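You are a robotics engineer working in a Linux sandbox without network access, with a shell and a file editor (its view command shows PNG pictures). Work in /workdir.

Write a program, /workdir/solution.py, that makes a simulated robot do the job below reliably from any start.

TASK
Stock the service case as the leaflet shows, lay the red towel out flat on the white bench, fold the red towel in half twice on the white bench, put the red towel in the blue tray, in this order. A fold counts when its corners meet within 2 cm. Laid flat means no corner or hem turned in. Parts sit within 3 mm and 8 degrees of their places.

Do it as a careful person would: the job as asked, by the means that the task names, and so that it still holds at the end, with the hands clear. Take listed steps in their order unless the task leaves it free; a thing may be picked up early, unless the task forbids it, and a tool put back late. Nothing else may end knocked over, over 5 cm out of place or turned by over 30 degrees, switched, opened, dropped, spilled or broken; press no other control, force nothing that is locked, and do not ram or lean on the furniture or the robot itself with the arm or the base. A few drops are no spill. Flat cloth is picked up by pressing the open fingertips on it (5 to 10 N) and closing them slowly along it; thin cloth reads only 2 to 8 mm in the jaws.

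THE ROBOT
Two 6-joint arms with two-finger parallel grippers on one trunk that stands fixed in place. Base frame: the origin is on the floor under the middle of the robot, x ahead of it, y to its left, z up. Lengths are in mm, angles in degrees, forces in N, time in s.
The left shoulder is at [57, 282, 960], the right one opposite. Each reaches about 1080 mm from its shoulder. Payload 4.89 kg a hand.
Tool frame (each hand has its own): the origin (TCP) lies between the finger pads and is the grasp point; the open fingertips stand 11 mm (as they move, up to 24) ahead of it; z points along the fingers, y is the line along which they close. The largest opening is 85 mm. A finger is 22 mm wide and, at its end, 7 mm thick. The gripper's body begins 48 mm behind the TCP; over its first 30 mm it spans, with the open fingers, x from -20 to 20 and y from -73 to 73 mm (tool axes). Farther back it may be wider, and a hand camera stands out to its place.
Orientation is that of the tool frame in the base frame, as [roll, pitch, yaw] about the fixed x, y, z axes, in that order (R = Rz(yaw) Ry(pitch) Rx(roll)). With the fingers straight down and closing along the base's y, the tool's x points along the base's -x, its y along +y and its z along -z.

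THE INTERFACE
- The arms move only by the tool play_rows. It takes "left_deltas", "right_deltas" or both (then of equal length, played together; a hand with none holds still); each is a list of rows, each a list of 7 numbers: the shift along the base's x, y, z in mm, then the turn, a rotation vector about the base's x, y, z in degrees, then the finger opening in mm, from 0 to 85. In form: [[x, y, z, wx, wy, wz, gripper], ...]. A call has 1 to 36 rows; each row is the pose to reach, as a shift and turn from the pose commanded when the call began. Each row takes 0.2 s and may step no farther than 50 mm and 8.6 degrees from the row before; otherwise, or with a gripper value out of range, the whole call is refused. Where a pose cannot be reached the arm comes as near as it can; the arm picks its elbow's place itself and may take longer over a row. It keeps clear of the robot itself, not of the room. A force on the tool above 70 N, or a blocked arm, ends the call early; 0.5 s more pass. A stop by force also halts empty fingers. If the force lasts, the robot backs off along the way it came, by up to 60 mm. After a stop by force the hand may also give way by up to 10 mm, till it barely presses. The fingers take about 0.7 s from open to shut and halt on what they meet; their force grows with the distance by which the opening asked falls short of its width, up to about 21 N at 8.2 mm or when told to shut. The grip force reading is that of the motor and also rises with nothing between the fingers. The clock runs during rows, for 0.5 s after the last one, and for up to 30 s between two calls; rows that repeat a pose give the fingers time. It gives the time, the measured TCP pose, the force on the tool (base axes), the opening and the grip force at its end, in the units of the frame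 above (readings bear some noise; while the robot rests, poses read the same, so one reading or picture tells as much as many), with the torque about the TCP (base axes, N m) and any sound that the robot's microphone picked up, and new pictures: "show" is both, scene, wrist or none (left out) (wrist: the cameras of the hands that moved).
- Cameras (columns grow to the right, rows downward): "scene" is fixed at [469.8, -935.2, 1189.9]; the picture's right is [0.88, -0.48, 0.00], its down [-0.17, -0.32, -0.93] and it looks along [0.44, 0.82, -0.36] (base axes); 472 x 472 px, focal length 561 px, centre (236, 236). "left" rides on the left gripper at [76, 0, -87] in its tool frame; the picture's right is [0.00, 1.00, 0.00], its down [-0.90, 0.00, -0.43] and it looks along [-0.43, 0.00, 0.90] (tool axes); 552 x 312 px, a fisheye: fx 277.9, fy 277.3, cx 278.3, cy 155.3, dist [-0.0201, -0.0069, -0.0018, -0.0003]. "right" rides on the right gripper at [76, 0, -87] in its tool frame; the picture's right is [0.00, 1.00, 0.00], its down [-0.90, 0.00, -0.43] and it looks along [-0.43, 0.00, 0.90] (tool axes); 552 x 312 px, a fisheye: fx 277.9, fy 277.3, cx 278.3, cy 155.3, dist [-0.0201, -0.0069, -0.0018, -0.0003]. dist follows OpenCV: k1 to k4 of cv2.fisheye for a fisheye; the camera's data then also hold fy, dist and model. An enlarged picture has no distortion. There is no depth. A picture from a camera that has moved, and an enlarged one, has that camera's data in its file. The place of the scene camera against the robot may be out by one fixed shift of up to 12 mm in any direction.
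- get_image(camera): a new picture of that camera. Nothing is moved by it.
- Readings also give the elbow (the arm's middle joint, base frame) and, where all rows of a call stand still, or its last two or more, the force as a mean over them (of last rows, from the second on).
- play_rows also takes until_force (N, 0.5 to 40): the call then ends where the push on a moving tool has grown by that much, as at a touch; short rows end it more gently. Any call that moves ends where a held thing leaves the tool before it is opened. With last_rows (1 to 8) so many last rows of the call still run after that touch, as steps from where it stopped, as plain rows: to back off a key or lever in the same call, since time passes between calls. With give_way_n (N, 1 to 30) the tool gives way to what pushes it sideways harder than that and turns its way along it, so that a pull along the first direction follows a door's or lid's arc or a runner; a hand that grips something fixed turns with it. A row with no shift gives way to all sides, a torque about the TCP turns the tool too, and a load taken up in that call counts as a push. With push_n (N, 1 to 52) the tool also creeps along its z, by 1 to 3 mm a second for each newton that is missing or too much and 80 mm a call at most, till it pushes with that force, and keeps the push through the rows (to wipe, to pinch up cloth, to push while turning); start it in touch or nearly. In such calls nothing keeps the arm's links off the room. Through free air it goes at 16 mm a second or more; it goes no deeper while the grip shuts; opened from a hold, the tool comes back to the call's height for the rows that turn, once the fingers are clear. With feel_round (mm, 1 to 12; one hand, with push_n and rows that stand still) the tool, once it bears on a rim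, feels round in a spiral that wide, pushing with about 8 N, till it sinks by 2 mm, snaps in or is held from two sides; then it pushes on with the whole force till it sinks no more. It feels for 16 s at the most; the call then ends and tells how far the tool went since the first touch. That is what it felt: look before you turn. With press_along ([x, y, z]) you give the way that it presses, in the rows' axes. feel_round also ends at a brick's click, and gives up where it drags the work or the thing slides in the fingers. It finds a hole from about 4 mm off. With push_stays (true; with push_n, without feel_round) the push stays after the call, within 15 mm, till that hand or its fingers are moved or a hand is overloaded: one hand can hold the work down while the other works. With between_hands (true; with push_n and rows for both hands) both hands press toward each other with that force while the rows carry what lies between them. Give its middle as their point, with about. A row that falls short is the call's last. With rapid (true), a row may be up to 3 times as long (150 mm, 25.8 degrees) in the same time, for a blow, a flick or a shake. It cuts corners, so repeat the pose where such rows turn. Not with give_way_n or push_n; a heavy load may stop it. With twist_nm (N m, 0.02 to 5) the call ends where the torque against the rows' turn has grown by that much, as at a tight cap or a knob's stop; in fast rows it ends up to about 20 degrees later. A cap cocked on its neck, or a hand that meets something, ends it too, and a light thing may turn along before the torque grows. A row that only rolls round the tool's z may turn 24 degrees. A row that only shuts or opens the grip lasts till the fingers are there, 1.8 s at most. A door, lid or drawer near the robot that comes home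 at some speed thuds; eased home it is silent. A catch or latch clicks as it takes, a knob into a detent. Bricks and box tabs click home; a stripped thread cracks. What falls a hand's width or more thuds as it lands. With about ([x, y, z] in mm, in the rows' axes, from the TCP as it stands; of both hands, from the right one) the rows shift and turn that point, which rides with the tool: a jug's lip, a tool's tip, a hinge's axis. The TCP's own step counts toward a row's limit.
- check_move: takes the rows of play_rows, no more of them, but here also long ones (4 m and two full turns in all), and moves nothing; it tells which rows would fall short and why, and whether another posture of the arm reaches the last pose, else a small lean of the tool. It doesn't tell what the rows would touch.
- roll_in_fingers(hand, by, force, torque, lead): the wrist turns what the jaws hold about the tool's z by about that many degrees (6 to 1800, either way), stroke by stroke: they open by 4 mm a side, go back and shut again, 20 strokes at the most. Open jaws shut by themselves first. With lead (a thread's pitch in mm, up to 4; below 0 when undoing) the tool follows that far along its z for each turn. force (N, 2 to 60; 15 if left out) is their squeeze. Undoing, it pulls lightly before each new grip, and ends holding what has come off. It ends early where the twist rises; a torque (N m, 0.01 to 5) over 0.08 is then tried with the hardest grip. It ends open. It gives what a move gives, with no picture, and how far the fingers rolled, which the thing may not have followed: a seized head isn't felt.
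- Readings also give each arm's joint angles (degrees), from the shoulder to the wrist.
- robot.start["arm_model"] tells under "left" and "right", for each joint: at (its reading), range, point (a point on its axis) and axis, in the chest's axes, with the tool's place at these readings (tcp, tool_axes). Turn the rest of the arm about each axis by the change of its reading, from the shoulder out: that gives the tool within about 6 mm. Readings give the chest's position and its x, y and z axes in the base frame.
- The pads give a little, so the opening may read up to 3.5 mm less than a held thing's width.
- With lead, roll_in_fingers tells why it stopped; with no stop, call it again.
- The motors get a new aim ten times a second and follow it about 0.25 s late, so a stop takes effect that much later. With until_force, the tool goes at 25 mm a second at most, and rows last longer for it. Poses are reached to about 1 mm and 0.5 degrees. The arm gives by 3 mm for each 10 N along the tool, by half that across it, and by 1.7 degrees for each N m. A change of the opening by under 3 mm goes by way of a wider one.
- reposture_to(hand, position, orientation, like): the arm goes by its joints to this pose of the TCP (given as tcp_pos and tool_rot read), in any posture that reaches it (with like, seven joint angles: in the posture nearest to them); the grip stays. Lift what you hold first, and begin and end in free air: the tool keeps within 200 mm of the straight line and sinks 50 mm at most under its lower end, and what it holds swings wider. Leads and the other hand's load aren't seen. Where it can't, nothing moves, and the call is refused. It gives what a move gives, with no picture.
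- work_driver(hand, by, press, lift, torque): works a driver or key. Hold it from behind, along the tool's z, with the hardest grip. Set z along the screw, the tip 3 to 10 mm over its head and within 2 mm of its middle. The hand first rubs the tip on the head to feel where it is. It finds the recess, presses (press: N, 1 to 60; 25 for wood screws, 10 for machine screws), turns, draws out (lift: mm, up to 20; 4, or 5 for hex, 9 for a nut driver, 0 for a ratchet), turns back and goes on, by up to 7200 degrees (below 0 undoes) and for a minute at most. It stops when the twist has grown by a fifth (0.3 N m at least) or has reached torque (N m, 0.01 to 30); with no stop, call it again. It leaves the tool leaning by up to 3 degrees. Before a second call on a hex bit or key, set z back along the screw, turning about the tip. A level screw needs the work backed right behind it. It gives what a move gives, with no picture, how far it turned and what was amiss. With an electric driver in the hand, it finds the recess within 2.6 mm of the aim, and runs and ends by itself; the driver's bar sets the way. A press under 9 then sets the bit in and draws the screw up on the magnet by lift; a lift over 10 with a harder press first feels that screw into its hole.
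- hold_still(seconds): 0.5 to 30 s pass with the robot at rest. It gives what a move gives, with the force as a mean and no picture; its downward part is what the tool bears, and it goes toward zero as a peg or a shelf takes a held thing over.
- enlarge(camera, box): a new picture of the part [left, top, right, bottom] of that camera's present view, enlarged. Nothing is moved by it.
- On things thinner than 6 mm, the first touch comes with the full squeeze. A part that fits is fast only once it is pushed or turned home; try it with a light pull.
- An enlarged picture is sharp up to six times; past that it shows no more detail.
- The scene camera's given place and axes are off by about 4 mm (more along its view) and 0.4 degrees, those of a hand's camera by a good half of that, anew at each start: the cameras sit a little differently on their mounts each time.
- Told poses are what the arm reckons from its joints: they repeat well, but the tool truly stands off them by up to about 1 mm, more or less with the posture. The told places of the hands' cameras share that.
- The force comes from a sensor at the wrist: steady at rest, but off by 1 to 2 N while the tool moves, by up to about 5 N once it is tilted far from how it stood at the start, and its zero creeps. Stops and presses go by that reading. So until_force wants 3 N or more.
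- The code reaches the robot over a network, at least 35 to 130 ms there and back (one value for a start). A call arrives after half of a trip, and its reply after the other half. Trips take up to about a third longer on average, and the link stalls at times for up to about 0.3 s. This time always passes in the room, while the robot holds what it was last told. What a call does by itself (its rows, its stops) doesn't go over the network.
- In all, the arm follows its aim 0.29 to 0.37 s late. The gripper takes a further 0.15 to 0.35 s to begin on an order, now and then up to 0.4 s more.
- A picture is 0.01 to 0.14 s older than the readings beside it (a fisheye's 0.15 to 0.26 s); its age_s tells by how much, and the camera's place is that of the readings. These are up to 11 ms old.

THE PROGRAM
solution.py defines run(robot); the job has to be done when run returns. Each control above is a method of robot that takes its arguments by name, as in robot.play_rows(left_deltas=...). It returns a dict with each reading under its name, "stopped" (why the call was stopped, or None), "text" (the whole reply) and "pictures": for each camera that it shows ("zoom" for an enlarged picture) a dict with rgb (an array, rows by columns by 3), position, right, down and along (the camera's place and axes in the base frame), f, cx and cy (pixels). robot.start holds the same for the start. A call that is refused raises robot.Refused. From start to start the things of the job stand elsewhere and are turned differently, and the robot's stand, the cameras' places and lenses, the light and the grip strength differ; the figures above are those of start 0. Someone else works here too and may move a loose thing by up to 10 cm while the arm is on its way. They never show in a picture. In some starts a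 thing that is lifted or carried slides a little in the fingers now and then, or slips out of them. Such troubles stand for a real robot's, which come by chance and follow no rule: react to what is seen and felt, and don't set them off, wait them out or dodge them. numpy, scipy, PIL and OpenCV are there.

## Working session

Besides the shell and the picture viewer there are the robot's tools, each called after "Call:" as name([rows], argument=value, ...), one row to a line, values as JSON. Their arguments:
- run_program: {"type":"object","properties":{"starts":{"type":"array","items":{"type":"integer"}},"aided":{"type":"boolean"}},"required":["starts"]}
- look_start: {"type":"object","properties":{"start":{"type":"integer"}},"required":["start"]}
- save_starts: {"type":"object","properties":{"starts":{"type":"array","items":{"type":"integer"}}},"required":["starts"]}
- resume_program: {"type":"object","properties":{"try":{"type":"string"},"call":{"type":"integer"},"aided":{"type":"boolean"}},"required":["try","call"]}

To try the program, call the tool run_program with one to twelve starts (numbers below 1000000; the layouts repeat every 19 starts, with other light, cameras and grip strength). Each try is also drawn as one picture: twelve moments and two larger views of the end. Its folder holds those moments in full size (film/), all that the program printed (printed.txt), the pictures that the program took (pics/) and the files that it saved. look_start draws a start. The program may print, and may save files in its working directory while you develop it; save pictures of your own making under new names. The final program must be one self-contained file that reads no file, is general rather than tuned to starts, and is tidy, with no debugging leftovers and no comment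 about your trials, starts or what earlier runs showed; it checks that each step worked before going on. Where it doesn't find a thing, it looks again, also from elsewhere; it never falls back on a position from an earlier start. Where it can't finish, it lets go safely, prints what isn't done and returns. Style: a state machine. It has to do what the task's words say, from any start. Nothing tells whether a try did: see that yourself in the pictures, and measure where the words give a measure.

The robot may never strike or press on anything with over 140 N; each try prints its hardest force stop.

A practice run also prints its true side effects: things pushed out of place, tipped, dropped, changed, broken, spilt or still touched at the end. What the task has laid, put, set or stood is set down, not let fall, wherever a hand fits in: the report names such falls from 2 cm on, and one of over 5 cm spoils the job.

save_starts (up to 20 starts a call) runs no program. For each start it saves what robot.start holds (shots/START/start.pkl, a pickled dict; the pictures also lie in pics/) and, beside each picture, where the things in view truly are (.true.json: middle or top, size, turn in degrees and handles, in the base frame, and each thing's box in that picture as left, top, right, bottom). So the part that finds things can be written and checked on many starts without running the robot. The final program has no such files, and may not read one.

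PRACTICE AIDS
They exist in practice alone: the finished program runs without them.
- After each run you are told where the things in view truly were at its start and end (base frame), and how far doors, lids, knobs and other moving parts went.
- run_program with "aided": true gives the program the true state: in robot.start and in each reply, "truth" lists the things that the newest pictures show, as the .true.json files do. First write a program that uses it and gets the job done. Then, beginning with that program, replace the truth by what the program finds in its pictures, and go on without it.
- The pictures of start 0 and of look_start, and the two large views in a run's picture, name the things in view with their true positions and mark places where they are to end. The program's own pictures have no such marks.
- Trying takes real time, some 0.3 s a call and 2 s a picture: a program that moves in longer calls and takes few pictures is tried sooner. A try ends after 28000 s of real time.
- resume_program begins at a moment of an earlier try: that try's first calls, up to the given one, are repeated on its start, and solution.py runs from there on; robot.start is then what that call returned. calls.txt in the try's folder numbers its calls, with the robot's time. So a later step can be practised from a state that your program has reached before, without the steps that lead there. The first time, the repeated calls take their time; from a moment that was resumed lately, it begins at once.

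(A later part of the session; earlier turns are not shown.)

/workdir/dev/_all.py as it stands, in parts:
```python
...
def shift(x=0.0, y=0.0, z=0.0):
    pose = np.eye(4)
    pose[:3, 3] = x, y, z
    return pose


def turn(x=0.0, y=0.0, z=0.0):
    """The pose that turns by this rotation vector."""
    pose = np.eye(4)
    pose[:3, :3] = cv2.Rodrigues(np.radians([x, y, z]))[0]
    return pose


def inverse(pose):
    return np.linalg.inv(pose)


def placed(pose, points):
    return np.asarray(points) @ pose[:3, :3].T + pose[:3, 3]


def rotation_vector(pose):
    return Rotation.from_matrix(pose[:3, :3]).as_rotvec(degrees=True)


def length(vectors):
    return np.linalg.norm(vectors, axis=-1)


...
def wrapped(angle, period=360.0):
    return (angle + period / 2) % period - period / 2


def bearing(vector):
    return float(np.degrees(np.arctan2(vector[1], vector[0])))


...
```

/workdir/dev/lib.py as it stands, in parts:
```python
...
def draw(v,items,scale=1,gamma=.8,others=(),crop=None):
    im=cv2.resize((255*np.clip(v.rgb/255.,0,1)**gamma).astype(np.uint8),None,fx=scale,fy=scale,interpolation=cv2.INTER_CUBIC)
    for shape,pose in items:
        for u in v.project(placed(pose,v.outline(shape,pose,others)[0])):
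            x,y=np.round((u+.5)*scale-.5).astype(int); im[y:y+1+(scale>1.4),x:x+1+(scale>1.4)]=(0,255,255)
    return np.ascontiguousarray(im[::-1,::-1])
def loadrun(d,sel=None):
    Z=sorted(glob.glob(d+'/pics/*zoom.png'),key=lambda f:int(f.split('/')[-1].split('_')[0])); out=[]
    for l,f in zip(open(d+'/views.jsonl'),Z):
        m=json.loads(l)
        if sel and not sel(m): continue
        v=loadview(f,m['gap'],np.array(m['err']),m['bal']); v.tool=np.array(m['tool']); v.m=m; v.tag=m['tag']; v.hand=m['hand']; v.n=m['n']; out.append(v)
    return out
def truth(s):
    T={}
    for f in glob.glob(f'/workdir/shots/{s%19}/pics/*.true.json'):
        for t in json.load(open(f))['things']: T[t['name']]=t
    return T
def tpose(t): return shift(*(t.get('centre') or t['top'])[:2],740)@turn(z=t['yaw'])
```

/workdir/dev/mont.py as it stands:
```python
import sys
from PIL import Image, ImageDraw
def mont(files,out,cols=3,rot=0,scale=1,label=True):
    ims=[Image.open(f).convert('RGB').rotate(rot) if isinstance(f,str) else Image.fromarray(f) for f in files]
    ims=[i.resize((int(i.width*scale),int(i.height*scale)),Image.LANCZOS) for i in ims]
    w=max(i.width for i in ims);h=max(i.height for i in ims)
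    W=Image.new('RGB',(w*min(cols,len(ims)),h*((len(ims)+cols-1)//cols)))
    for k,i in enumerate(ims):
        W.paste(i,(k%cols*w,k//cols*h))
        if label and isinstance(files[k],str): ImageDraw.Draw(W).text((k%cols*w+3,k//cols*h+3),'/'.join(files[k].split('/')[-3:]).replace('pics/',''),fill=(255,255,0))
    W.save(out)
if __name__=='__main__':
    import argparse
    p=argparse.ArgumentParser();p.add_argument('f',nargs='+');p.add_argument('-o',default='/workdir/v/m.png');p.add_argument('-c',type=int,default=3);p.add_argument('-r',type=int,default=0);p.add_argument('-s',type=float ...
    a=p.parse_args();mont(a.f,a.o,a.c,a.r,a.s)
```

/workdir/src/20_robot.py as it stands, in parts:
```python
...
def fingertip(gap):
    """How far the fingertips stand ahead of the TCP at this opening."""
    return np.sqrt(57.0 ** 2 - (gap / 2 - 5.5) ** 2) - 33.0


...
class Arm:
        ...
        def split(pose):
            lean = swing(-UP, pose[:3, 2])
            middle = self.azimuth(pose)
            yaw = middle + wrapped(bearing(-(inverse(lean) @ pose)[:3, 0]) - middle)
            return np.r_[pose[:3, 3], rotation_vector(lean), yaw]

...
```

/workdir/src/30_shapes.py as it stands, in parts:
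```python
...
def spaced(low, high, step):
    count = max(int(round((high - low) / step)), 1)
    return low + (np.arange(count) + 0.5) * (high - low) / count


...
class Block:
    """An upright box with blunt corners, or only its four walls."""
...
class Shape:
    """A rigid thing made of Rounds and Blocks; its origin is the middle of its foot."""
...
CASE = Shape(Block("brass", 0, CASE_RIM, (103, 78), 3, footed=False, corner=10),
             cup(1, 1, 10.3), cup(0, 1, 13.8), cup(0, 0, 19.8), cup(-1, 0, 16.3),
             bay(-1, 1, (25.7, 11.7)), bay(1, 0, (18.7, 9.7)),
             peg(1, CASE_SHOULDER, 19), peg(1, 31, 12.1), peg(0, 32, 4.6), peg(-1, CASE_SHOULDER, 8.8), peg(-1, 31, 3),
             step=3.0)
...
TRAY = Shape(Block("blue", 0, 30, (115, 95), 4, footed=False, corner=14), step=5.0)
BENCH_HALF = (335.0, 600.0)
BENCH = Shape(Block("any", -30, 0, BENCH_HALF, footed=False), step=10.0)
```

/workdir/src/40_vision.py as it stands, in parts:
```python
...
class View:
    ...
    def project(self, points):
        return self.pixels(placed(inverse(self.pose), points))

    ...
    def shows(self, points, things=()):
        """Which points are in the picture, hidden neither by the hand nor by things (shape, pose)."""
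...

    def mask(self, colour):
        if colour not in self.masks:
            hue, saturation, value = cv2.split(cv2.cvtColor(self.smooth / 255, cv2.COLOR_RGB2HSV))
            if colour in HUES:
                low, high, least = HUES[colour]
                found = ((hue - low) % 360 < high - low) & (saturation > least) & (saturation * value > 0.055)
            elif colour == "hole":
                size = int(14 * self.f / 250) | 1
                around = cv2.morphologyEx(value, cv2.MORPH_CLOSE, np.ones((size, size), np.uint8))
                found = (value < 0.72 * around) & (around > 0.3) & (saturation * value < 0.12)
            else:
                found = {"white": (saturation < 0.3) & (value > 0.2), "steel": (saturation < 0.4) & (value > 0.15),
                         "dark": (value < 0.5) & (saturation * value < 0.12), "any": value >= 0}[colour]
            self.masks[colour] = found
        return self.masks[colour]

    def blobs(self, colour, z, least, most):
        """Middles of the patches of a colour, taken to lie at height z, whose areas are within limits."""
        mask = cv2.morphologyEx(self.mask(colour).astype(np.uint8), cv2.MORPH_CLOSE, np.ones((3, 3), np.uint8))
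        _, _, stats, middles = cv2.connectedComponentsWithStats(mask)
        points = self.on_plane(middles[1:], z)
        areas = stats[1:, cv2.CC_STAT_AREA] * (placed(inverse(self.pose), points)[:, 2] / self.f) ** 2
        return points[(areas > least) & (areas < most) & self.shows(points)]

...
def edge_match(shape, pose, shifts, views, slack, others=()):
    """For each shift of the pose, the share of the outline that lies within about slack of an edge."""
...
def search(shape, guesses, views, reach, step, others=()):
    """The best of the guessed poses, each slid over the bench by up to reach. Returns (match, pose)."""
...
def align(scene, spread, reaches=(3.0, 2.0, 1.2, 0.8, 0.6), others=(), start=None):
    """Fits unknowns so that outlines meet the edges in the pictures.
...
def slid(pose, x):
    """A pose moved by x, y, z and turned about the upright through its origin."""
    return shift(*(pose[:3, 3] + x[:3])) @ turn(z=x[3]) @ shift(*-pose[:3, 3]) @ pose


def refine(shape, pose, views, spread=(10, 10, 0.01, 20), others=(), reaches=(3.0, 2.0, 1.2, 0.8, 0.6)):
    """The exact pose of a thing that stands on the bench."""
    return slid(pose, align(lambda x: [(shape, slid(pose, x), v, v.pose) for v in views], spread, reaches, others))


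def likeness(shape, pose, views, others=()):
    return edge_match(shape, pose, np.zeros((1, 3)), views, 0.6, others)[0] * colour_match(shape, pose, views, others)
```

Call:
run_program(starts=[5,8,10,11,12,18,19], aided=true)

```text
start 5: the program ran to its end; ended at 66 s after 74 calls; force stops 0; side effects: none; picture: runs/006_start5/film.png
truly, at the start (base frame, mm): service case middle [927.0, -224.0, 756.0], turned 4.0 degrees; belt carton middle [738.0, -247.0, 775.0], turned -77.0 degrees; rod oil bottle middle [764.0, -6.0, 778.0], turned -99.0 degrees; swab tube middle [741.0, -93.0, 781.0], turned -95.0 degrees; spare feed motor middle [729.0, 106.0, 769.0], turned 139.0 degrees; grease pot middle [930.0, -44.0, 758.0], turned 55.0 degrees; fuse carton middle [670.0, -86.0, 760.0], turned 8.0 degrees; flanged idler middle [654.0, -216.0, 749.0], turned 178.0 degrees; idler spring middle [818.0, -359.0, 761.0], turned 37.0 degrees; small tape roll middle [700.0, -362.0, 749.0], turned 107.0 degrees; red towel middle [752.0, 443.0, 758.0], its own corners [[726.0, 466.0, 741.0], [698.0, 340.0, 741.0], [761.0, 384.0, 756.0], [822.0, 563.0, 741.0]], 28% lying open; white bench top [945.0, 150.0, 740.0], turned -90.0 degrees; blue tray top [1109.0, 449.0, 744.0], turned -84.0 degrees; spring stand middle [655.0, -275.0, 749.0], turned 0.0 degrees
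truly, at the end (base frame, mm): service case middle [927.0, -224.0, 756.0], turned 4.0 degrees; belt carton middle [738.0, -247.0, 775.0], turned -77.0 degrees; rod oil bottle middle [764.0, -6.0, 778.0], turned -99.0 degrees; swab tube middle [741.0, -93.0, 781.0], turned -95.0 degrees; spare feed motor middle [729.0, 106.0, 769.0], turned 139.0 degrees; grease pot middle [930.0, -44.0, 758.0], turned 55.0 degrees; fuse carton middle [670.0, -86.0, 760.0], turned 8.0 degrees; flanged idler middle [654.0, -216.0, 749.0], turned 178.0 degrees; idler spring middle [818.0, -359.0, 761.0], turned 37.0 degrees; small tape roll middle [700.0, -362.0, 749.0], turned 107.0 degrees; red towel middle [752.0, 443.0, 758.0], its own corners [[726.0, 466.0, 741.0], [698.0, 340.0, 741.0], [761.0, 384.0, 756.0], [822.0, 563.0, 741.0]], 28% lying open; white bench top [945.0, 150.0, 740.0], turned -90.0 degrees; blue tray top [1109.0, 449.0, 744.0], turned -84.0 degrees; spring stand middle [655.0, -275.0, 749.0], turned 0.0 degrees
130 10
240 10

start 8: the program ran to its end; ended at 70 s after 73 calls; force stops 0; side effects: none; picture: runs/006_start8/film.png
truly, at the start (base frame, mm): service case middle [956.0, -264.0, 756.0], turned 83.0 degrees; belt carton middle [857.0, -3.0, 775.0], turned -86.0 degrees; rod oil bottle middle [663.0, -467.0, 778.0], turned -65.0 degrees; swab tube middle [788.0, -216.0, 781.0], turned -106.0 degrees; spare feed motor middle [798.0, -31.0, 769.0], turned -167.0 degrees; grease pot middle [724.0, -243.0, 758.0], turned 128.0 degrees; fuse carton middle [978.0, -431.0, 760.0], turned 169.0 degrees; flanged idler middle [709.0, -399.0, 749.0], turned 109.0 degrees; idler spring middle [616.0, -469.0, 761.0], turned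 -134.0 degrees; small tape roll middle [664.0, -83.0, 749.0], turned -78.0 degrees; red towel middle [717.0, 402.0, 759.0], its own corners [[696.0, 431.0, 741.0], [645.0, 311.0, 741.0], [715.0, 321.0, 767.0], [818.0, 500.0, 741.0]], 28% lying open; white bench top [945.0, 50.0, 740.0], turned -90.0 degrees; blue tray top [994.0, 432.0, 744.0], turned -95.0 degrees; spring stand middle [655.0, -375.0, 749.0], turned 0.0 degrees
truly, at the end (base frame, mm): service case middle [956.0, -264.0, 756.0], turned 83.0 degrees; belt carton middle [857.0, -3.0, 775.0], turned -86.0 degrees; rod oil bottle middle [663.0, -467.0, 778.0], turned -65.0 degrees; swab tube middle [788.0, -216.0, 781.0], turned -106.0 degrees; spare feed motor middle [798.0, -31.0, 769.0], turned -167.0 degrees; grease pot middle [724.0, -243.0, 758.0], turned 128.0 degrees; fuse carton middle [978.0, -431.0, 760.0], turned 169.0 degrees; flanged idler middle [709.0, -399.0, 749.0], turned 109.0 degrees; idler spring middle [616.0, -469.0, 761.0], turned -134.0 degrees; small tape roll middle [664.0, -83.0, 749.0], turned -78.0 degrees; red towel middle [717.0, 402.0, 759.0], its own corners [[696.0, 431.0, 741.0], [645.0, 311.0, 741.0], [715.0, 321.0, 767.0], [818.0, 500.0, 741.0]], 28% lying open; white bench top [945.0, 50.0, 740.0], turned -90.0 degrees; blue tray top [994.0, 432.0, 744.0], turned -95.0 degrees; spring stand middle [655.0, -375.0, 749.0], turned 0.0 degrees
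130 10
240 10

start 10: the program ran to its end; ended at 66 s after 73 calls; force stops 0; side effects: none; picture: runs/006_start10/film.png
truly, at the start (base frame, mm): service case middle [878.0, -457.0, 756.0], turned -15.0 degrees; belt carton middle [663.0, -156.0, 775.0], turned -17.0 degrees; rod oil bottle middle [748.0, -247.0, 778.0], turned 64.0 degrees; swab tube middle [804.0, -201.0, 781.0], turned -86.0 degrees; spare feed motor middle [643.0, -261.0, 769.0], turned -118.0 degrees; grease pot middle [762.0, -144.0, 758.0], turned -87.0 degrees; fuse carton middle [934.0, -203.0, 760.0], turned 6.0 degrees; flanged idler middle [892.0, -121.0, 749.0], turned 37.0 degrees; idler spring middle [687.0, -416.0, 761.0], turned 125.0 degrees; small tape roll middle [672.0, -343.0, 749.0], turned -76.0 degrees; red towel middle [755.0, 332.0, 760.0], its own corners [[727.0, 345.0, 741.0], [709.0, 214.0, 741.0], [752.0, 252.0, 777.0], [826.0, 439.0, 741.0]], 30% lying open; white bench top [945.0, -50.0, 740.0], turned -90.0 degrees; blue tray top [1102.0, 252.0, 744.0], turned -58.0 degrees; spring stand middle [655.0, -475.0, 749.0], turned 0.0 degrees
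truly, at the end (base frame, mm): service case middle [878.0, -457.0, 756.0], turned -15.0 degrees; belt carton middle [663.0, -156.0, 775.0], turned -17.0 degrees; rod oil bottle middle [748.0, -247.0, 778.0], turned 64.0 degrees; swab tube middle [804.0, -201.0, 781.0], turned -86.0 degrees; spare feed motor middle [643.0, -261.0, 769.0], turned -118.0 degrees; grease pot middle [762.0, -144.0, 758.0], turned -87.0 degrees; fuse carton middle [934.0, -203.0, 760.0], turned 6.0 degrees; flanged idler middle [892.0, -121.0, 749.0], turned 37.0 degrees; idler spring middle [687.0, -416.0, 761.0], turned 125.0 degrees; small tape roll middle [672.0, -343.0, 749.0], turned -76.0 degrees; red towel middle [755.0, 332.0, 760.0], its own corners [[727.0, 345.0, 741.0], [709.0, 214.0, 741.0], [752.0, 252.0, 777.0], [826.0, 439.0, 741.0]], 30% lying open; white bench top [945.0, -50.0, 740.0], turned -90.0 degrees; blue tray top [1102.0, 252.0, 744.0], turned -58.0 degrees; case leaflet middle [1124.0, -382.0, 873.0], turned -86.0 degrees; spring stand middle [655.0, -475.0, 749.0], turned 0.0 degrees; blue tray middle [1102.0, 252.0, 755.0], turned -58.0 degrees
130 10
240 10

start 11: the program ran to its end; ended at 68 s after 73 calls; force stops 0; side effects: none; picture: runs/006_start11/film.png
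truly, at the start (base frame, mm): service case middle [928.0, -350.0, 756.0], turned -67.0 degrees; belt carton middle [689.0, -427.0, 775.0], turned -10.0 degrees; rod oil bottle middle [862.0, -645.0, 778.0], turned -120.0 degrees; swab tube middle [783.0, -355.0, 781.0], turned -78.0 degrees; spare feed motor middle [690.0, -362.0, 769.0], turned 6.0 degrees; grease pot middle [675.0, -258.0, 758.0], turned -176.0 degrees; fuse carton middle [963.0, -558.0, 760.0], turned 84.0 degrees; flanged idler middle [829.0, -556.0, 749.0], turned -10.0 degrees; idler spring middle [727.0, -179.0, 761.0], turned -46.0 degrees; small tape roll middle [753.0, -543.0, 749.0], turned 121.0 degrees; red towel middle [722.0, 265.0, 760.0], its own corners [[701.0, 274.0, 741.0], [651.0, 168.0, 742.0], [713.0, 186.0, 763.0], [831.0, 377.0, 741.0]], 28% lying open; white bench top [945.0, -100.0, 740.0], turned -90.0 degrees; blue tray top [973.0, 114.0, 744.0], turned -101.0 degrees; spring stand middle [655.0, -525.0, 749.0], turned 0.0 degrees
truly, at the end (base frame, mm): service case middle [928.0, -350.0, 756.0], turned -67.0 degrees; belt carton middle [689.0, -427.0, 775.0], turned -10.0 degrees; rod oil bottle middle [862.0, -645.0, 778.0], turned -120.0 degrees; swab tube middle [783.0, -355.0, 781.0], turned -78.0 degrees; spare feed motor middle [690.0, -362.0, 769.0], turned 6.0 degrees; grease pot middle [675.0, -258.0, 758.0], turned -176.0 degrees; fuse carton middle [963.0, -558.0, 760.0], turned 84.0 degrees; flanged idler middle [829.0, -556.0, 749.0], turned -10.0 degrees; idler spring middle [727.0, -179.0, 761.0], turned -46.0 degrees; small tape roll middle [753.0, -543.0, 749.0], turned 121.0 degrees; red towel middle [722.0, 265.0, 760.0], its own corners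 [[701.0, 274.0, 741.0], [651.0, 168.0, 742.0], [713.0, 186.0, 763.0], [831.0, 377.0, 741.0]], 28% lying open; white bench top [945.0, -100.0, 740.0], turned -90.0 degrees; blue tray top [973.0, 114.0, 744.0], turned -101.0 degrees; spring stand middle [655.0, -525.0, 749.0], turned 0.0 degrees; blue tray middle [973.0, 114.0, 755.0], turned -101.0 degrees; case leaflet middle [1172.0, -357.0, 873.0], turned -92.0 degrees
130 10
240 10

start 12: the program ran to its end; ended at 62 s after 73 calls; force stops 0; side effects: none; picture: runs/006_start12/film.png
truly, at the start (base frame, mm): service case middle [957.0, -478.0, 756.0], turned -85.0 degrees; belt carton middle [924.0, -320.0, 775.0], turned -69.0 degrees; rod oil bottle middle [809.0, -532.0, 778.0], turned -21.0 degrees; swab tube middle [815.0, -240.0, 781.0], turned -80.0 degrees; spare feed motor middle [919.0, -624.0, 769.0], turned 142.0 degrees; grease pot middle [800.0, -446.0, 758.0], turned 163.0 degrees; fuse carton middle [796.0, -189.0, 760.0], turned 20.0 degrees; flanged idler middle [653.0, -220.0, 749.0], turned 30.0 degrees; idler spring middle [645.0, -370.0, 761.0], turned 107.0 degrees; small tape roll middle [709.0, -404.0, 749.0], turned -169.0 degrees; red towel middle [746.0, 271.0, 759.0], its own corners [[718.0, 309.0, 742.0], [683.0, 166.0, 741.0], [751.0, 178.0, 763.0], [823.0, 382.0, 741.0]], 28% lying open; blue tray top [1062.0, 197.0, 744.0], turned -109.0 degrees; spring stand middle [655.0, -525.0, 749.0], turned 0.0 degrees
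truly, at the end (base frame, mm): service case middle [957.0, -478.0, 756.0], turned -85.0 degrees; belt carton middle [924.0, -320.0, 775.0], turned -69.0 degrees; rod oil bottle middle [809.0, -532.0, 778.0], turned -21.0 degrees; swab tube middle [815.0, -240.0, 781.0], turned -80.0 degrees; spare feed motor middle [919.0, -624.0, 769.0], turned 142.0 degrees; grease pot middle [800.0, -446.0, 758.0], turned 163.0 degrees; fuse carton middle [796.0, -189.0, 760.0], turned 20.0 degrees; flanged idler middle [653.0, -220.0, 749.0], turned 30.0 degrees; idler spring middle [645.0, -370.0, 761.0], turned 107.0 degrees; small tape roll middle [709.0, -404.0, 749.0], turned -169.0 degrees; red towel middle [746.0, 271.0, 759.0], its own corners [[718.0, 309.0, 742.0], [683.0, 166.0, 741.0], [751.0, 178.0, 763.0], [823.0, 382.0, 741.0]], 28% lying open; blue tray top [1062.0, 197.0, 744.0], turned -109.0 degrees; spring stand middle [655.0, -525.0, 749.0], turned 0.0 degrees; blue tray middle [1062.0, 197.0, 755.0], turned -109.0 degrees
130 10
240 10

start 18: the program ran to its end; ended at 63 s after 74 calls; force stops 0; side effects: none; picture: runs/006_start18/film.png
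truly, at the start (base frame, mm): service case middle [896.0, -84.0, 756.0], turned 91.0 degrees; belt carton middle [864.0, -272.0, 775.0], turned -15.0 degrees; rod oil bottle middle [962.0, -305.0, 778.0], turned -171.0 degrees; swab tube middle [769.0, -190.0, 781.0], turned -91.0 degrees; spare feed motor middle [775.0, -353.0, 769.0], turned 47.0 degrees; grease pot middle [771.0, -136.0, 758.0], turned -134.0 degrees; fuse carton middle [763.0, -261.0, 760.0], turned -62.0 degrees; flanged idler middle [652.0, -115.0, 749.0], turned 36.0 degrees; idler spring middle [670.0, -16.0, 761.0], turned 138.0 degrees; small tape roll middle [691.0, -220.0, 749.0], turned -59.0 degrees; red towel middle [749.0, 323.0, 762.0], its own corners [[725.0, 361.0, 741.0], [669.0, 236.0, 741.0], [712.0, 235.0, 773.0], [846.0, 418.0, 741.0]], 27% lying open; blue tray top [1003.0, 287.0, 744.0], turned -76.0 degrees; spring stand middle [655.0, -375.0, 749.0], turned 0.0 degrees; blue tray middle [1003.0, 287.0, 755.0], turned -76.0 degrees
truly, at the end (base frame, mm): service case middle [896.0, -84.0, 756.0], turned 91.0 degrees; belt carton middle [864.0, -272.0, 775.0], turned -15.0 degrees; rod oil bottle middle [962.0, -305.0, 778.0], turned -171.0 degrees; swab tube middle [769.0, -190.0, 781.0], turned -91.0 degrees; spare feed motor middle [775.0, -353.0, 769.0], turned 47.0 degrees; grease pot middle [771.0, -136.0, 758.0], turned -134.0 degrees; fuse carton middle [763.0, -261.0, 760.0], turned -62.0 degrees; flanged idler middle [652.0, -115.0, 749.0], turned 36.0 degrees; idler spring middle [670.0, -16.0, 761.0], turned 138.0 degrees; small tape roll middle [691.0, -220.0, 749.0], turned -59.0 degrees; red towel middle [749.0, 323.0, 762.0], its own corners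 [[725.0, 361.0, 741.0], [669.0, 236.0, 741.0], [712.0, 235.0, 773.0], [846.0, 418.0, 741.0]], 27% lying open; blue tray top [1003.0, 287.0, 744.0], turned -76.0 degrees; spring stand middle [655.0, -375.0, 749.0], turned 0.0 degrees; blue tray middle [1003.0, 287.0, 755.0], turned -76.0 degrees
130 10
240 10

start 19: the program ran to its end; ended at 66 s after 73 calls; force stops 0; side effects: none; picture: runs/006_start19/film.png
truly, at the start (base frame, mm): service case middle [961.0, -314.0, 756.0], turned -79.0 degrees; belt carton middle [800.0, -22.0, 775.0], turned -78.0 degrees; rod oil bottle middle [721.0, -459.0, 778.0], turned 40.0 degrees; swab tube middle [913.0, -152.0, 781.0], turned -69.0 degrees; spare feed motor middle [811.0, -377.0, 769.0], turned -75.0 degrees; grease pot middle [824.0, -121.0, 758.0], turned 66.0 degrees; fuse carton middle [728.0, -394.0, 760.0], turned 48.0 degrees; flanged idler middle [607.0, -190.0, 749.0], turned 99.0 degrees; idler spring middle [670.0, -255.0, 761.0], turned 166.0 degrees; small tape roll middle [728.0, -159.0, 749.0], turned 157.0 degrees; red towel middle [759.0, 352.0, 760.0], its own corners [[718.0, 371.0, 741.0], [713.0, 229.0, 746.0], [801.0, 264.0, 773.0], [848.0, 452.0, 741.0]], 29% lying open; white bench top [945.0, 50.0, 740.0], turned -90.0 degrees; blue tray top [1090.0, 406.0, 744.0], turned -107.0 degrees; spring stand middle [655.0, -375.0, 749.0], turned 0.0 degrees
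truly, at the end (base frame, mm): service case middle [961.0, -314.0, 756.0], turned -79.0 degrees; belt carton middle [800.0, -22.0, 775.0], turned -78.0 degrees; rod oil bottle middle [721.0, -459.0, 778.0], turned 40.0 degrees; swab tube middle [913.0, -152.0, 781.0], turned -69.0 degrees; spare feed motor middle [811.0, -377.0, 769.0], turned -75.0 degrees; grease pot middle [824.0, -121.0, 758.0], turned 66.0 degrees; fuse carton middle [728.0, -394.0, 760.0], turned 48.0 degrees; flanged idler middle [607.0, -190.0, 749.0], turned 99.0 degrees; idler spring middle [670.0, -255.0, 761.0], turned 166.0 degrees; small tape roll middle [728.0, -159.0, 749.0], turned 157.0 degrees; red towel middle [759.0, 352.0, 760.0], its own corners [[718.0, 371.0, 741.0], [713.0, 229.0, 746.0], [801.0, 264.0, 773.0], [848.0, 452.0, 741.0]], 29% lying open; white bench top [945.0, 50.0, 740.0], turned -90.0 degrees; blue tray top [1090.0, 406.0, 744.0], turned -107.0 degrees; spring stand middle [655.0, -375.0, 749.0], turned 0.0 degrees
130 10
240 10
```

```bash
cd /workdir && python3 - <<'EOF'
s=open('src/40_vision.py').read()
s=s.replace('''    def mask(self, colour):''','''    def past_hand(self):
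        """The pixels that the hand does not cover."""
        if "past hand" not in self.masks:
            height, width = self.rgb.shape[:2]
            flat = (np.stack(np.meshgrid(spaced(0, width, 6), spaced(0, height, 6)), -1) - self.centre) / self.f
            points = placed(self.pose, 400 * np.dstack([flat, np.ones(flat.shape[:2])]))
            free = np.uint8(self.shows(points.reshape(-1, 3)).reshape(flat.shape[:2]))
            self.masks["past hand"] = cv2.resize(cv2.erode(free, None), (width, height)) > 0
        return self.masks["past hand"]

    def mask(self, colour):''')
open('src/40_vision.py','w').write(s)
EOF
cat > src/50_finding.py <<'EOF'
# ---------------------------------------------------------------- finding things

class Plan:
    """A level sheet of square cells onto which pictures are laid, as if seen from above."""

    def __init__(self, middle, half, z, cell=2.0):
        self.corner, self.cell = np.asarray(middle[:2], float) - half, cell
        x, y = np.meshgrid(*(np.arange(0, 2 * h, cell) for h in np.broadcast_to(half, 2)))
        self.points = np.dstack([x + self.corner[0], y + self.corner[1], np.full(x.shape, z)])

    def to_bench(self, cells):
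        return np.asarray(cells) * self.cell + self.corner

    def to_cells(self, points):
        return (np.asarray(points)[..., :2] - self.corner) / self.cell

    def lay(self, view, image):
        """The image of a view on the sheet, and the cells that the view shows."""
        pixels = np.float32(view.project(self.points))
        return (cv2.remap(np.float32(image), pixels, None, cv2.INTER_LINEAR),
                cv2.remap(np.float32(view.past_hand()), pixels, None, cv2.INTER_NEAREST) > 0)

    def cover(self, views, *colours):
        """The cells that have one of the colours in most of the views that show them."""
        votes = 0.0
        for view in views:
            found, shown = self.lay(view, np.any([view.mask(colour) for colour in colours], axis=0))
            votes = votes + shown * (found - 0.5)
        return np.uint8(votes > 0)

    def patches(self, cover, least):
        """The outlines of the patches with at least this area."""
        outlines, _ = cv2.findContours(cover, cv2.RETR_EXTERNAL, cv2.CHAIN_APPROX_NONE)
        return [self.to_bench(o[:, 0]) for o in outlines if cv2.contourArea(o) * self.cell ** 2 >= least]


def disc(radius):
    return cv2.getStructuringElement(cv2.MORPH_ELLIPSE, (2 * int(radius) + 1,) * 2)


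def on_bench(bench, points, margin=0.0):
    return (np.abs(placed(inverse(bench), points)[..., :2]) < np.subtract(BENCH_HALF, margin)).all(-1)


def find_bench(views):
    """The pose of the bench top, from its front edge and its ends."""
    guess = shift(950, 0, BENCH_HEIGHT)
    for axis, reach in ((0, 120), (1, 260), (0, 12)):
        shifts = np.outer(np.arange(-reach, reach, 2.0), np.eye(3)[axis])
        match = edge_match(BENCH_RIM[axis], guess, shifts, views, 3.0)
        guess = shift(*shifts[match.argmax()]) @ guess
    return refine(BENCH, guess, views, (5, 5, 0.01, 1), reaches=(6, 4, 3))


def find_container(shape, colours, bench, views, others=()):
    """Finds the case or the tray by its colours. Returns (likeness, pose)."""
    plan = Plan(bench[:3, 3], BENCH_HALF, bench[2, 3] + 0.7 * shape.height, 3.0)
    cover = cv2.morphologyEx(plan.cover(views, *colours), cv2.MORPH_CLOSE, disc(2))
    half = np.array(shape.pieces[0].half)
    best, guesses = (0.0, None), []
    for yaw in range(0, 180, 6):
        local = np.abs(placed(turn(z=-yaw), Plan((0, 0), 181.5, 0, plan.cell).points + (1.5, 1.5, 0))[..., :2])
        inner, outer = (local < half).all(-1), (local < half + 18).all(-1)
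        stencil = inner / inner.sum() - (outer & ~inner) / (outer & ~inner).sum()
        _, fit, _, cell = cv2.minMaxLoc(cv2.filter2D(np.float32(cover), -1, stencil, borderType=cv2.BORDER_REPLICATE))
        guesses.append((fit, yaw, plan.to_bench(cell)))
    fit, yaw, middle = max(guesses, key=lambda guess: guess[0])
    if fit < 0.4:
        return best
    middle = shift(*middle, bench[2, 3])
    views = best_views(views, placed(middle @ turn(z=yaw), shape.points[::20]))
    for flip in (0, 180):
        _, pose = search(shape, [middle @ turn(z=yaw + flip + d) for d in range(-6, 7, 2)], views, 14, 2, others)
        pose = refine(shape, pose, views, others=others)
        best = max(best, (edge_match(shape, pose, np.zeros((1, 3)), views, 1.5, others)[0], pose), key=lambda b: b[0])
    return best


def best_views(views, points, count=3):
    def worth(view):
        return view.shows(points).mean() ** 2 * view.f / length(points.mean(0) - view.pose[:3, 3])
    ranked = sorted(views, key=worth, reverse=True)[:count]
    return [view for view in ranked if worth(view) >= 0.5 * worth(ranked[0])]


def calibrate(case, views, pad_views):
    """The error of a hand camera's mount and the pose of the case, from pictures of the case and of the pads."""
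    def mount(x):
        return shift(*x[:3]) @ turn(*x[3:6])

    def scene(x):
        items = [(CASE, slid(case, x[6:]), view) for view in views]
        items += [(PAD, view.tool @ shift(0, side * (view.gap / 2 + PAD_INSET), fingertip(view.gap)) @ turn(y=90), view)
                  for view in pad_views for side in (1, -1)]
        return [(shape, pose, view, view.told @ mount(x)) for shape, pose, view in items]

    x = align(scene, [3, 3, 3, 0.4, 0.4, 0.4, 10, 10, 5, 5], (7, 5, 4, 3, 2, 1.5, 1.2, 1.0, 0.8))
    return mount(x), slid(case, x[6:])


def upright_guesses(part, spot):
    return [shift(*spot) @ turn(z=yaw) for yaw in np.arange(0, max(part.period, 1), 10)]


def fit_part(part, guesses, views, reach, others=()):
    """The best fit of a part near the guesses. Returns (likeness, pose)."""
    _, pose = search(part.shape, guesses, views, reach, 2.0, others)
    _, pose = search(part.shape, [slid(pose, (0, 0, 0, yaw)) for yaw in range(-6, 7, 3)], views, 2.1, 0.7, others)
    pose = refine(part.shape, pose, views, others=others, reaches=(1.5, 1.0, 0.7, 0.5))
    return likeness(part.shape, pose, views, others), pose


def spots(part, bench, views):
    """Places on the bench where the views show a patch of the part's colour."""
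    colour, height = part.mark
    found = []
    for view in views:
        for point in view.blobs(colour, bench[2, 3] + height, *((6, 90) if colour == "hole" else (40, 9000))):
            if on_bench(bench, point, -15) and all(length(point[:2] - other[:2]) > 9 for other in found):
                found.append(np.append(point[:2], bench[2, 3]))
    return found


EOF
python3 - <<'EOF'
s=open('/workdir/src/30_shapes.py').read()
s=s.rstrip('\n')+'''
BENCH_HEIGHT = 740.0
PAD_INSET = 3.0
PAD = Shape(Block("any", 10, 11, (18.5, 2.5), at=(18.5, 0), footed=False), step=1.0)
BENCH_RIM = (BENCH, BENCH)


'''
open('/workdir/src/30_shapes.py','w').write(s)
EOF
cat > dev/t1.py <<'EOF'
from lib import *
import time
V=loadrun('runs/006_start11')
mont([draw(v,[]) for v in V if v.tag=='survey' and v.hand=='right'],'v/a.png',6,scale=.5)
P=[v for v in V if v.tag=='pads' and v.hand=='right']
mont([draw(v,[(PAD,v.tool@shift(0,s*(v.gap/2+PAD_INSET),fingertip(v.gap))@turn(y=90)) for s in(1,-1)],gamma=.6) for v in P],'v/b.png',3)
EOF
python3 dev/t1.py
```

```text
(no output)
```

View /workdir/v/a.png

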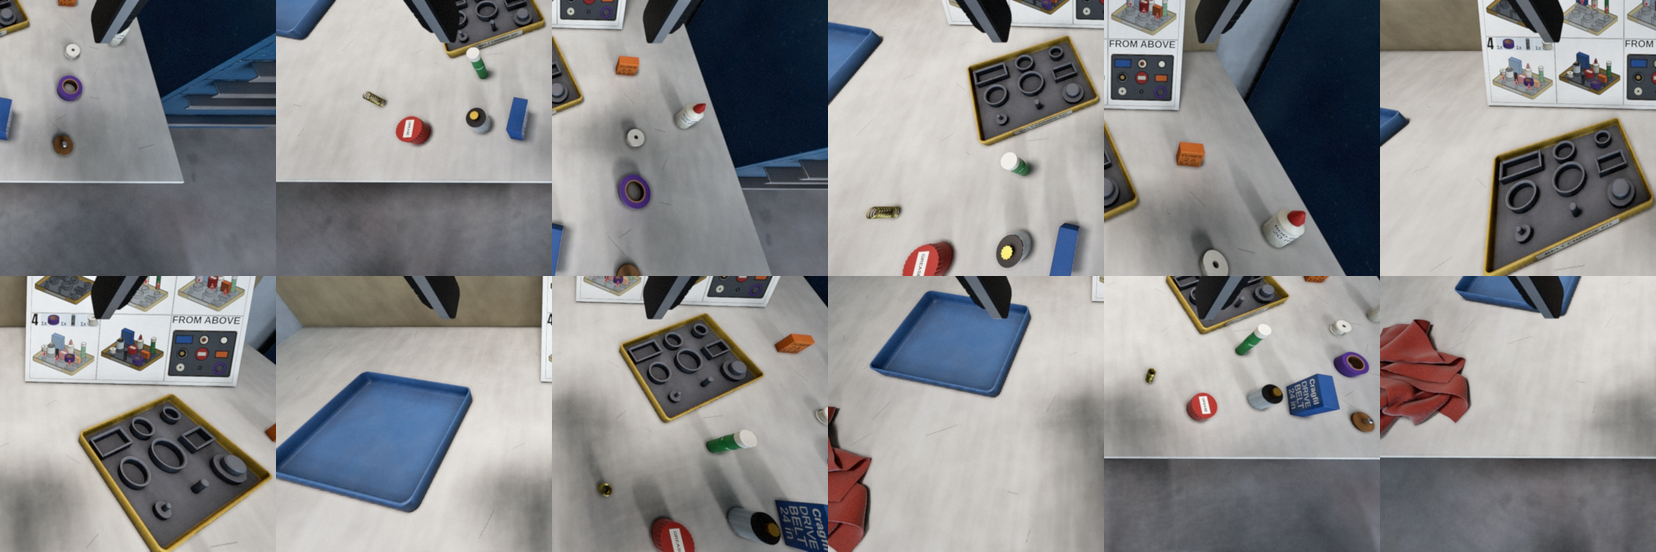

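View /workdir/v/b.png

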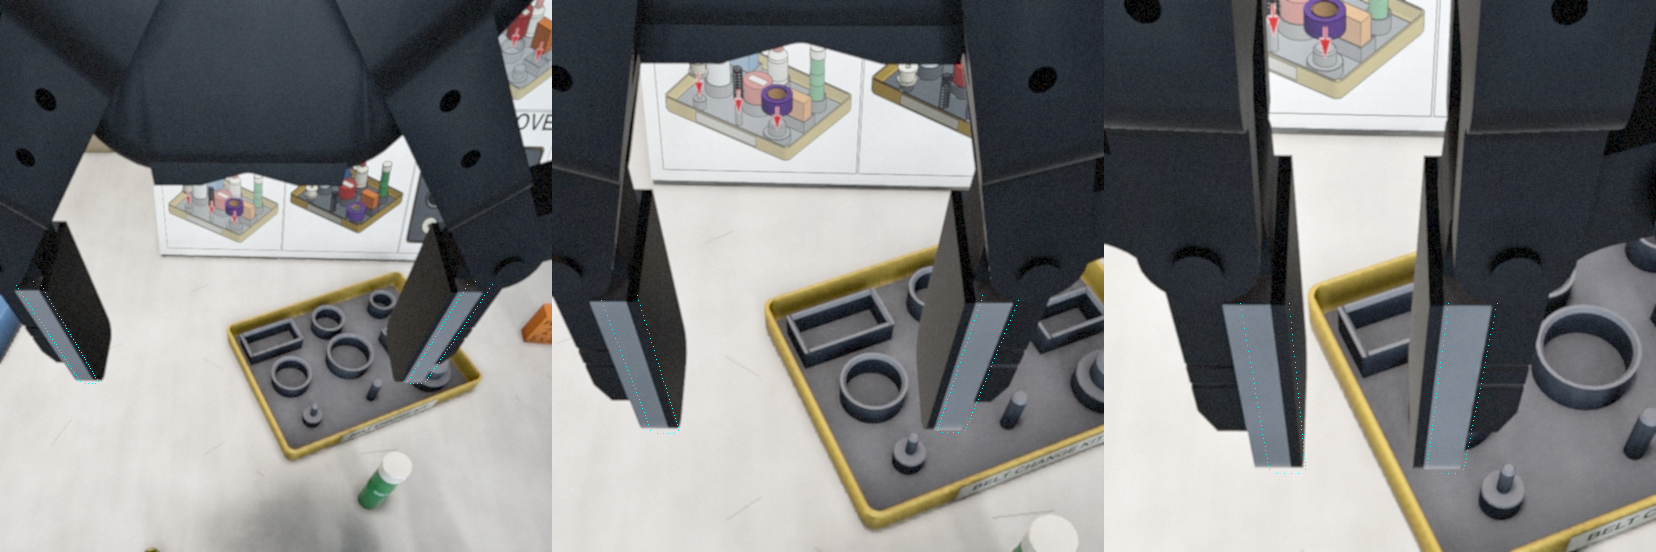

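```bash
cd /workdir && python3 - <<'EOF'
s=open('/workdir/src/30_shapes.py').read()
s=s.replace('BENCH_RIM = (BENCH, BENCH)\n','').replace('PAD_INSET = 3.0','PAD_INSET = 3.8')
open('/workdir/src/30_shapes.py','w').write(s)
s=open('/workdir/src/50_finding.py').read()
s=s.replace('BENCH_RIM[axis]','BENCH')
open('/workdir/src/50_finding.py','w').write(s)
EOF
cat > dev/t2.py <<'EOF'
from lib import *
import time
for d in sorted(glob.glob('runs/006_*')):
    s=int(d.split('start')[1]); T=truth(s); V=loadrun(d); S=[v for v in V if v.tag=='survey']; t0=time.time()
    b=find_bench(S); t1=time.time()
    mc,c=find_container(CASE,('dark','brass'),b,S); mt,t=find_container(TRAY,('blue',),b,S)
    def err(P,n): return np.r_[(P-tpose(T[n]))[:3,3],wrapped(bearing(P[:3,0])-T[n]['yaw'])]
    print(s,'bench',b[:2,3],round(bearing(b[:3,0]),1),'case',round(mc,2),err(c,'service case'),'tray',round(mt,2),err(t,'blue tray'),round(t1-t0,1),round(time.time()-t1,1))
    C=[v for v in V if v.tag=='calib']; P=[v for v in V if v.tag=='pads' and v.hand=='right']; t1=time.time()
    M,c2=calibrate(c,C,[]); K=inverse(C[0].tool)@C[0].told
    for v in C+P: v.pose=v.told@M
    print('   mount(tool)',K[:3,:3]@M[:3,3],K[:3,:3]@rotation_vector(M),err(c2,'service case'),round(likeness(CASE,c2,C),2),round(time.time()-t1,1))
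    print('   per view',np.array([(refine(CASE,c2,[v],(5,5,5,5),reaches=(1.5,1,.8))-c2)[:3,3] for v in C]).T.ravel())
    o=[]
    for v in P:
        def sc(x): return [(PAD,v.tool@shift(x[3],x[0]+s*(v.gap/2+PAD_INSET+x[1]),fingertip(v.gap)+x[2])@turn(y=90),v,v.pose) for s in(1,-1)]
        o.append(align(sc,[3,3,3,.01],(2,1.5,1,.6,.4,.3))[:3])
    print('   pads y,inset,z',*o)
    pickle.dump((b,c2,M),open(d+'/cal.pkl','wb'))
EOF
python3 dev/t2.py
```

```text
10 bench [937.25 -38.74] -0.0 case 0.85 [ 1.26 -3.12  0.    0.3 ] tray 0.67 [   2.79    1.1    -0.   -179.8 ] 1.5 2.3
   mount(tool) [3.43 1.76 3.22] [-0.06 -0.01 -0.22] [-1.58 -0.84 -3.46  0.47] 0.75 1.8
   per view [-0.03  0.19 -0.01 -0.12  0.03 -0.   -0.09 -0.    0.11  0.    0.13 -0.19  0.4  -0.24  0.16 -0.34 -0.11  0.3 ]
   pads y,inset,z [-0.52  1.22  1.7 ] [-0.76  0.8   1.52] [-0.7   0.56  1.6 ]
11 bench [934.83 -91.53] 0.0 case 0.68 [-0.71  1.05 -0.   -0.9 ] tray 0.64 [-0.11 -0.11 -0.   -1.04] 1.3 2.5
   mount(tool) [ 1.16  0.59 -2.73] [ 0.22 -0.29 -0.03] [ 1.02  0.82 -1.57 -0.39] 0.73 1.6
   per view [-0.06  0.13 -0.05  0.05 -0.03 -0.32  0.03 -0.07  0.11  0.06 -0.25  0.47  0.26 -0.16 -0.49  0.06 -0.05  0.29]
   pads y,inset,z [ 1.44 -0.2  -2.49] [ 1.48  0.04 -2.97] [ 0.11 -1.29 -3.17]
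12 bench [960.91 -91.62] -0.1 case 0.79 [ 0.44  1.4   0.   -0.23] tray 0.61 [-3.44  0.93 -0.   -0.41] 1.2 2.2
   mount(tool) [-1.35  0.3   2.02] [ 0.17  0.21 -0.14] [ 0.39  1.56  0.35 -0.13] 0.72 1.6
   per view [-0.03 -0.01 -0.11  0.11 -0.25  0.01  0.08  0.   -0.09 -0.05 -0.02  0.05  0.16 -0.08  0.48 -0.24  0.4   0.2 ]
   pads y,inset,z [ 1.45 -0.08 -0.71] [ 1.38  0.13 -0.1 ] [ 0.58 -0.67  0.38]
18 bench [933.31  41.6 ] 0.1 case 0.72 [-2.22 -2.22 -0.    0.06] tray 0.64 [-1.75 -1.32  0.   -0.36] 1.2 2.3
   mount(tool) [ 0.5  -0.46  0.59] [0.24 0.01 0.16] [-0.98 -1.19  1.29 -0.22] 0.73 1.6
   per view [ 0.25  0.08  0.01 -0.06 -0.04  0.12  0.08  0.17 -0.22  0.    0.06  0.02 -0.31 -0.38  0.02  0.52 -0.18 -0.08]
   pads y,inset,z [-0.58  0.88 -2.4 ] [-0.48  0.57 -2.64] [-0.44  0.51  1.03]
19 bench [933.1   41.91] -0.1 case 0.77 [-2.79  0.88  0.   -0.8 ] tray 0.3 [25.95 23.63 -0.   89.55] 1.3 2.4
   mount(tool) [-0.79  1.2   4.3 ] [ 0.13 -0.33  0.02] [-0.14  0.85 -2.96 -0.65] 0.66 1.7
   per view [-0.06  0.12 -0.59  0.24 -0.6   0.07 -0.01  0.17 -0.07 -0.06 -0.05  0.99  0.08 -0.28 -0.62  0.41  0.49 -0.08]
   pads y,inset,z [1.15 0.92 1.02] [1.19 0.62 0.9 ] [1.21 0.49 0.98]
5 bench [934.64 138.73] -0.2 case 0.81 [-1.88 -1.28  0.   -0.33] tray 0.66 [ 2.35 -2.34  0.    0.12] 1.5 2.4
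   mount(tool) [-0.89  0.73  3.03] [0.05 0.05 0.12] [-1.2  -0.8  -0.72 -0.28] 0.74 1.8
   per view [ 0.   -0.05 -0.12 -0.01  0.23  0.    0.24  0.03 -0.05  0.08 -0.12 -0.2   0.24 -0.29  0.02  0.27 -0.24 -0.27]
   pads y,inset,z [ 0.1   1.11 -0.33] [ 0.13  0.86 -0.44] [ 0.15  0.59 -0.31]
8 bench [933.93  39.55] -0.0 case 0.8 [-1.26 -1.1  -0.    0.2 ] tray 0.65 [-0.82  1.86 -0.   -0.13] 1.4 2.4
   mount(tool) [-0.63  1.36  0.15] [ 0.19 -0.33  0.04] [ 0.55 -0.69  1.98  0.09] 0.7 1.8
   per view [ 0.47  0.    0.14 -0.06 -0.16 -0.09  0.11  0.12 -0.07 -0.06  0.   -0.01  0.92  0.21  0.24 -0.05  0.15 -0.03]
   pads y,inset,z [-0.25 -0.5   0.65] [-0.37 -0.13 -0.11] [-0.39  0.11 -2.24]
```

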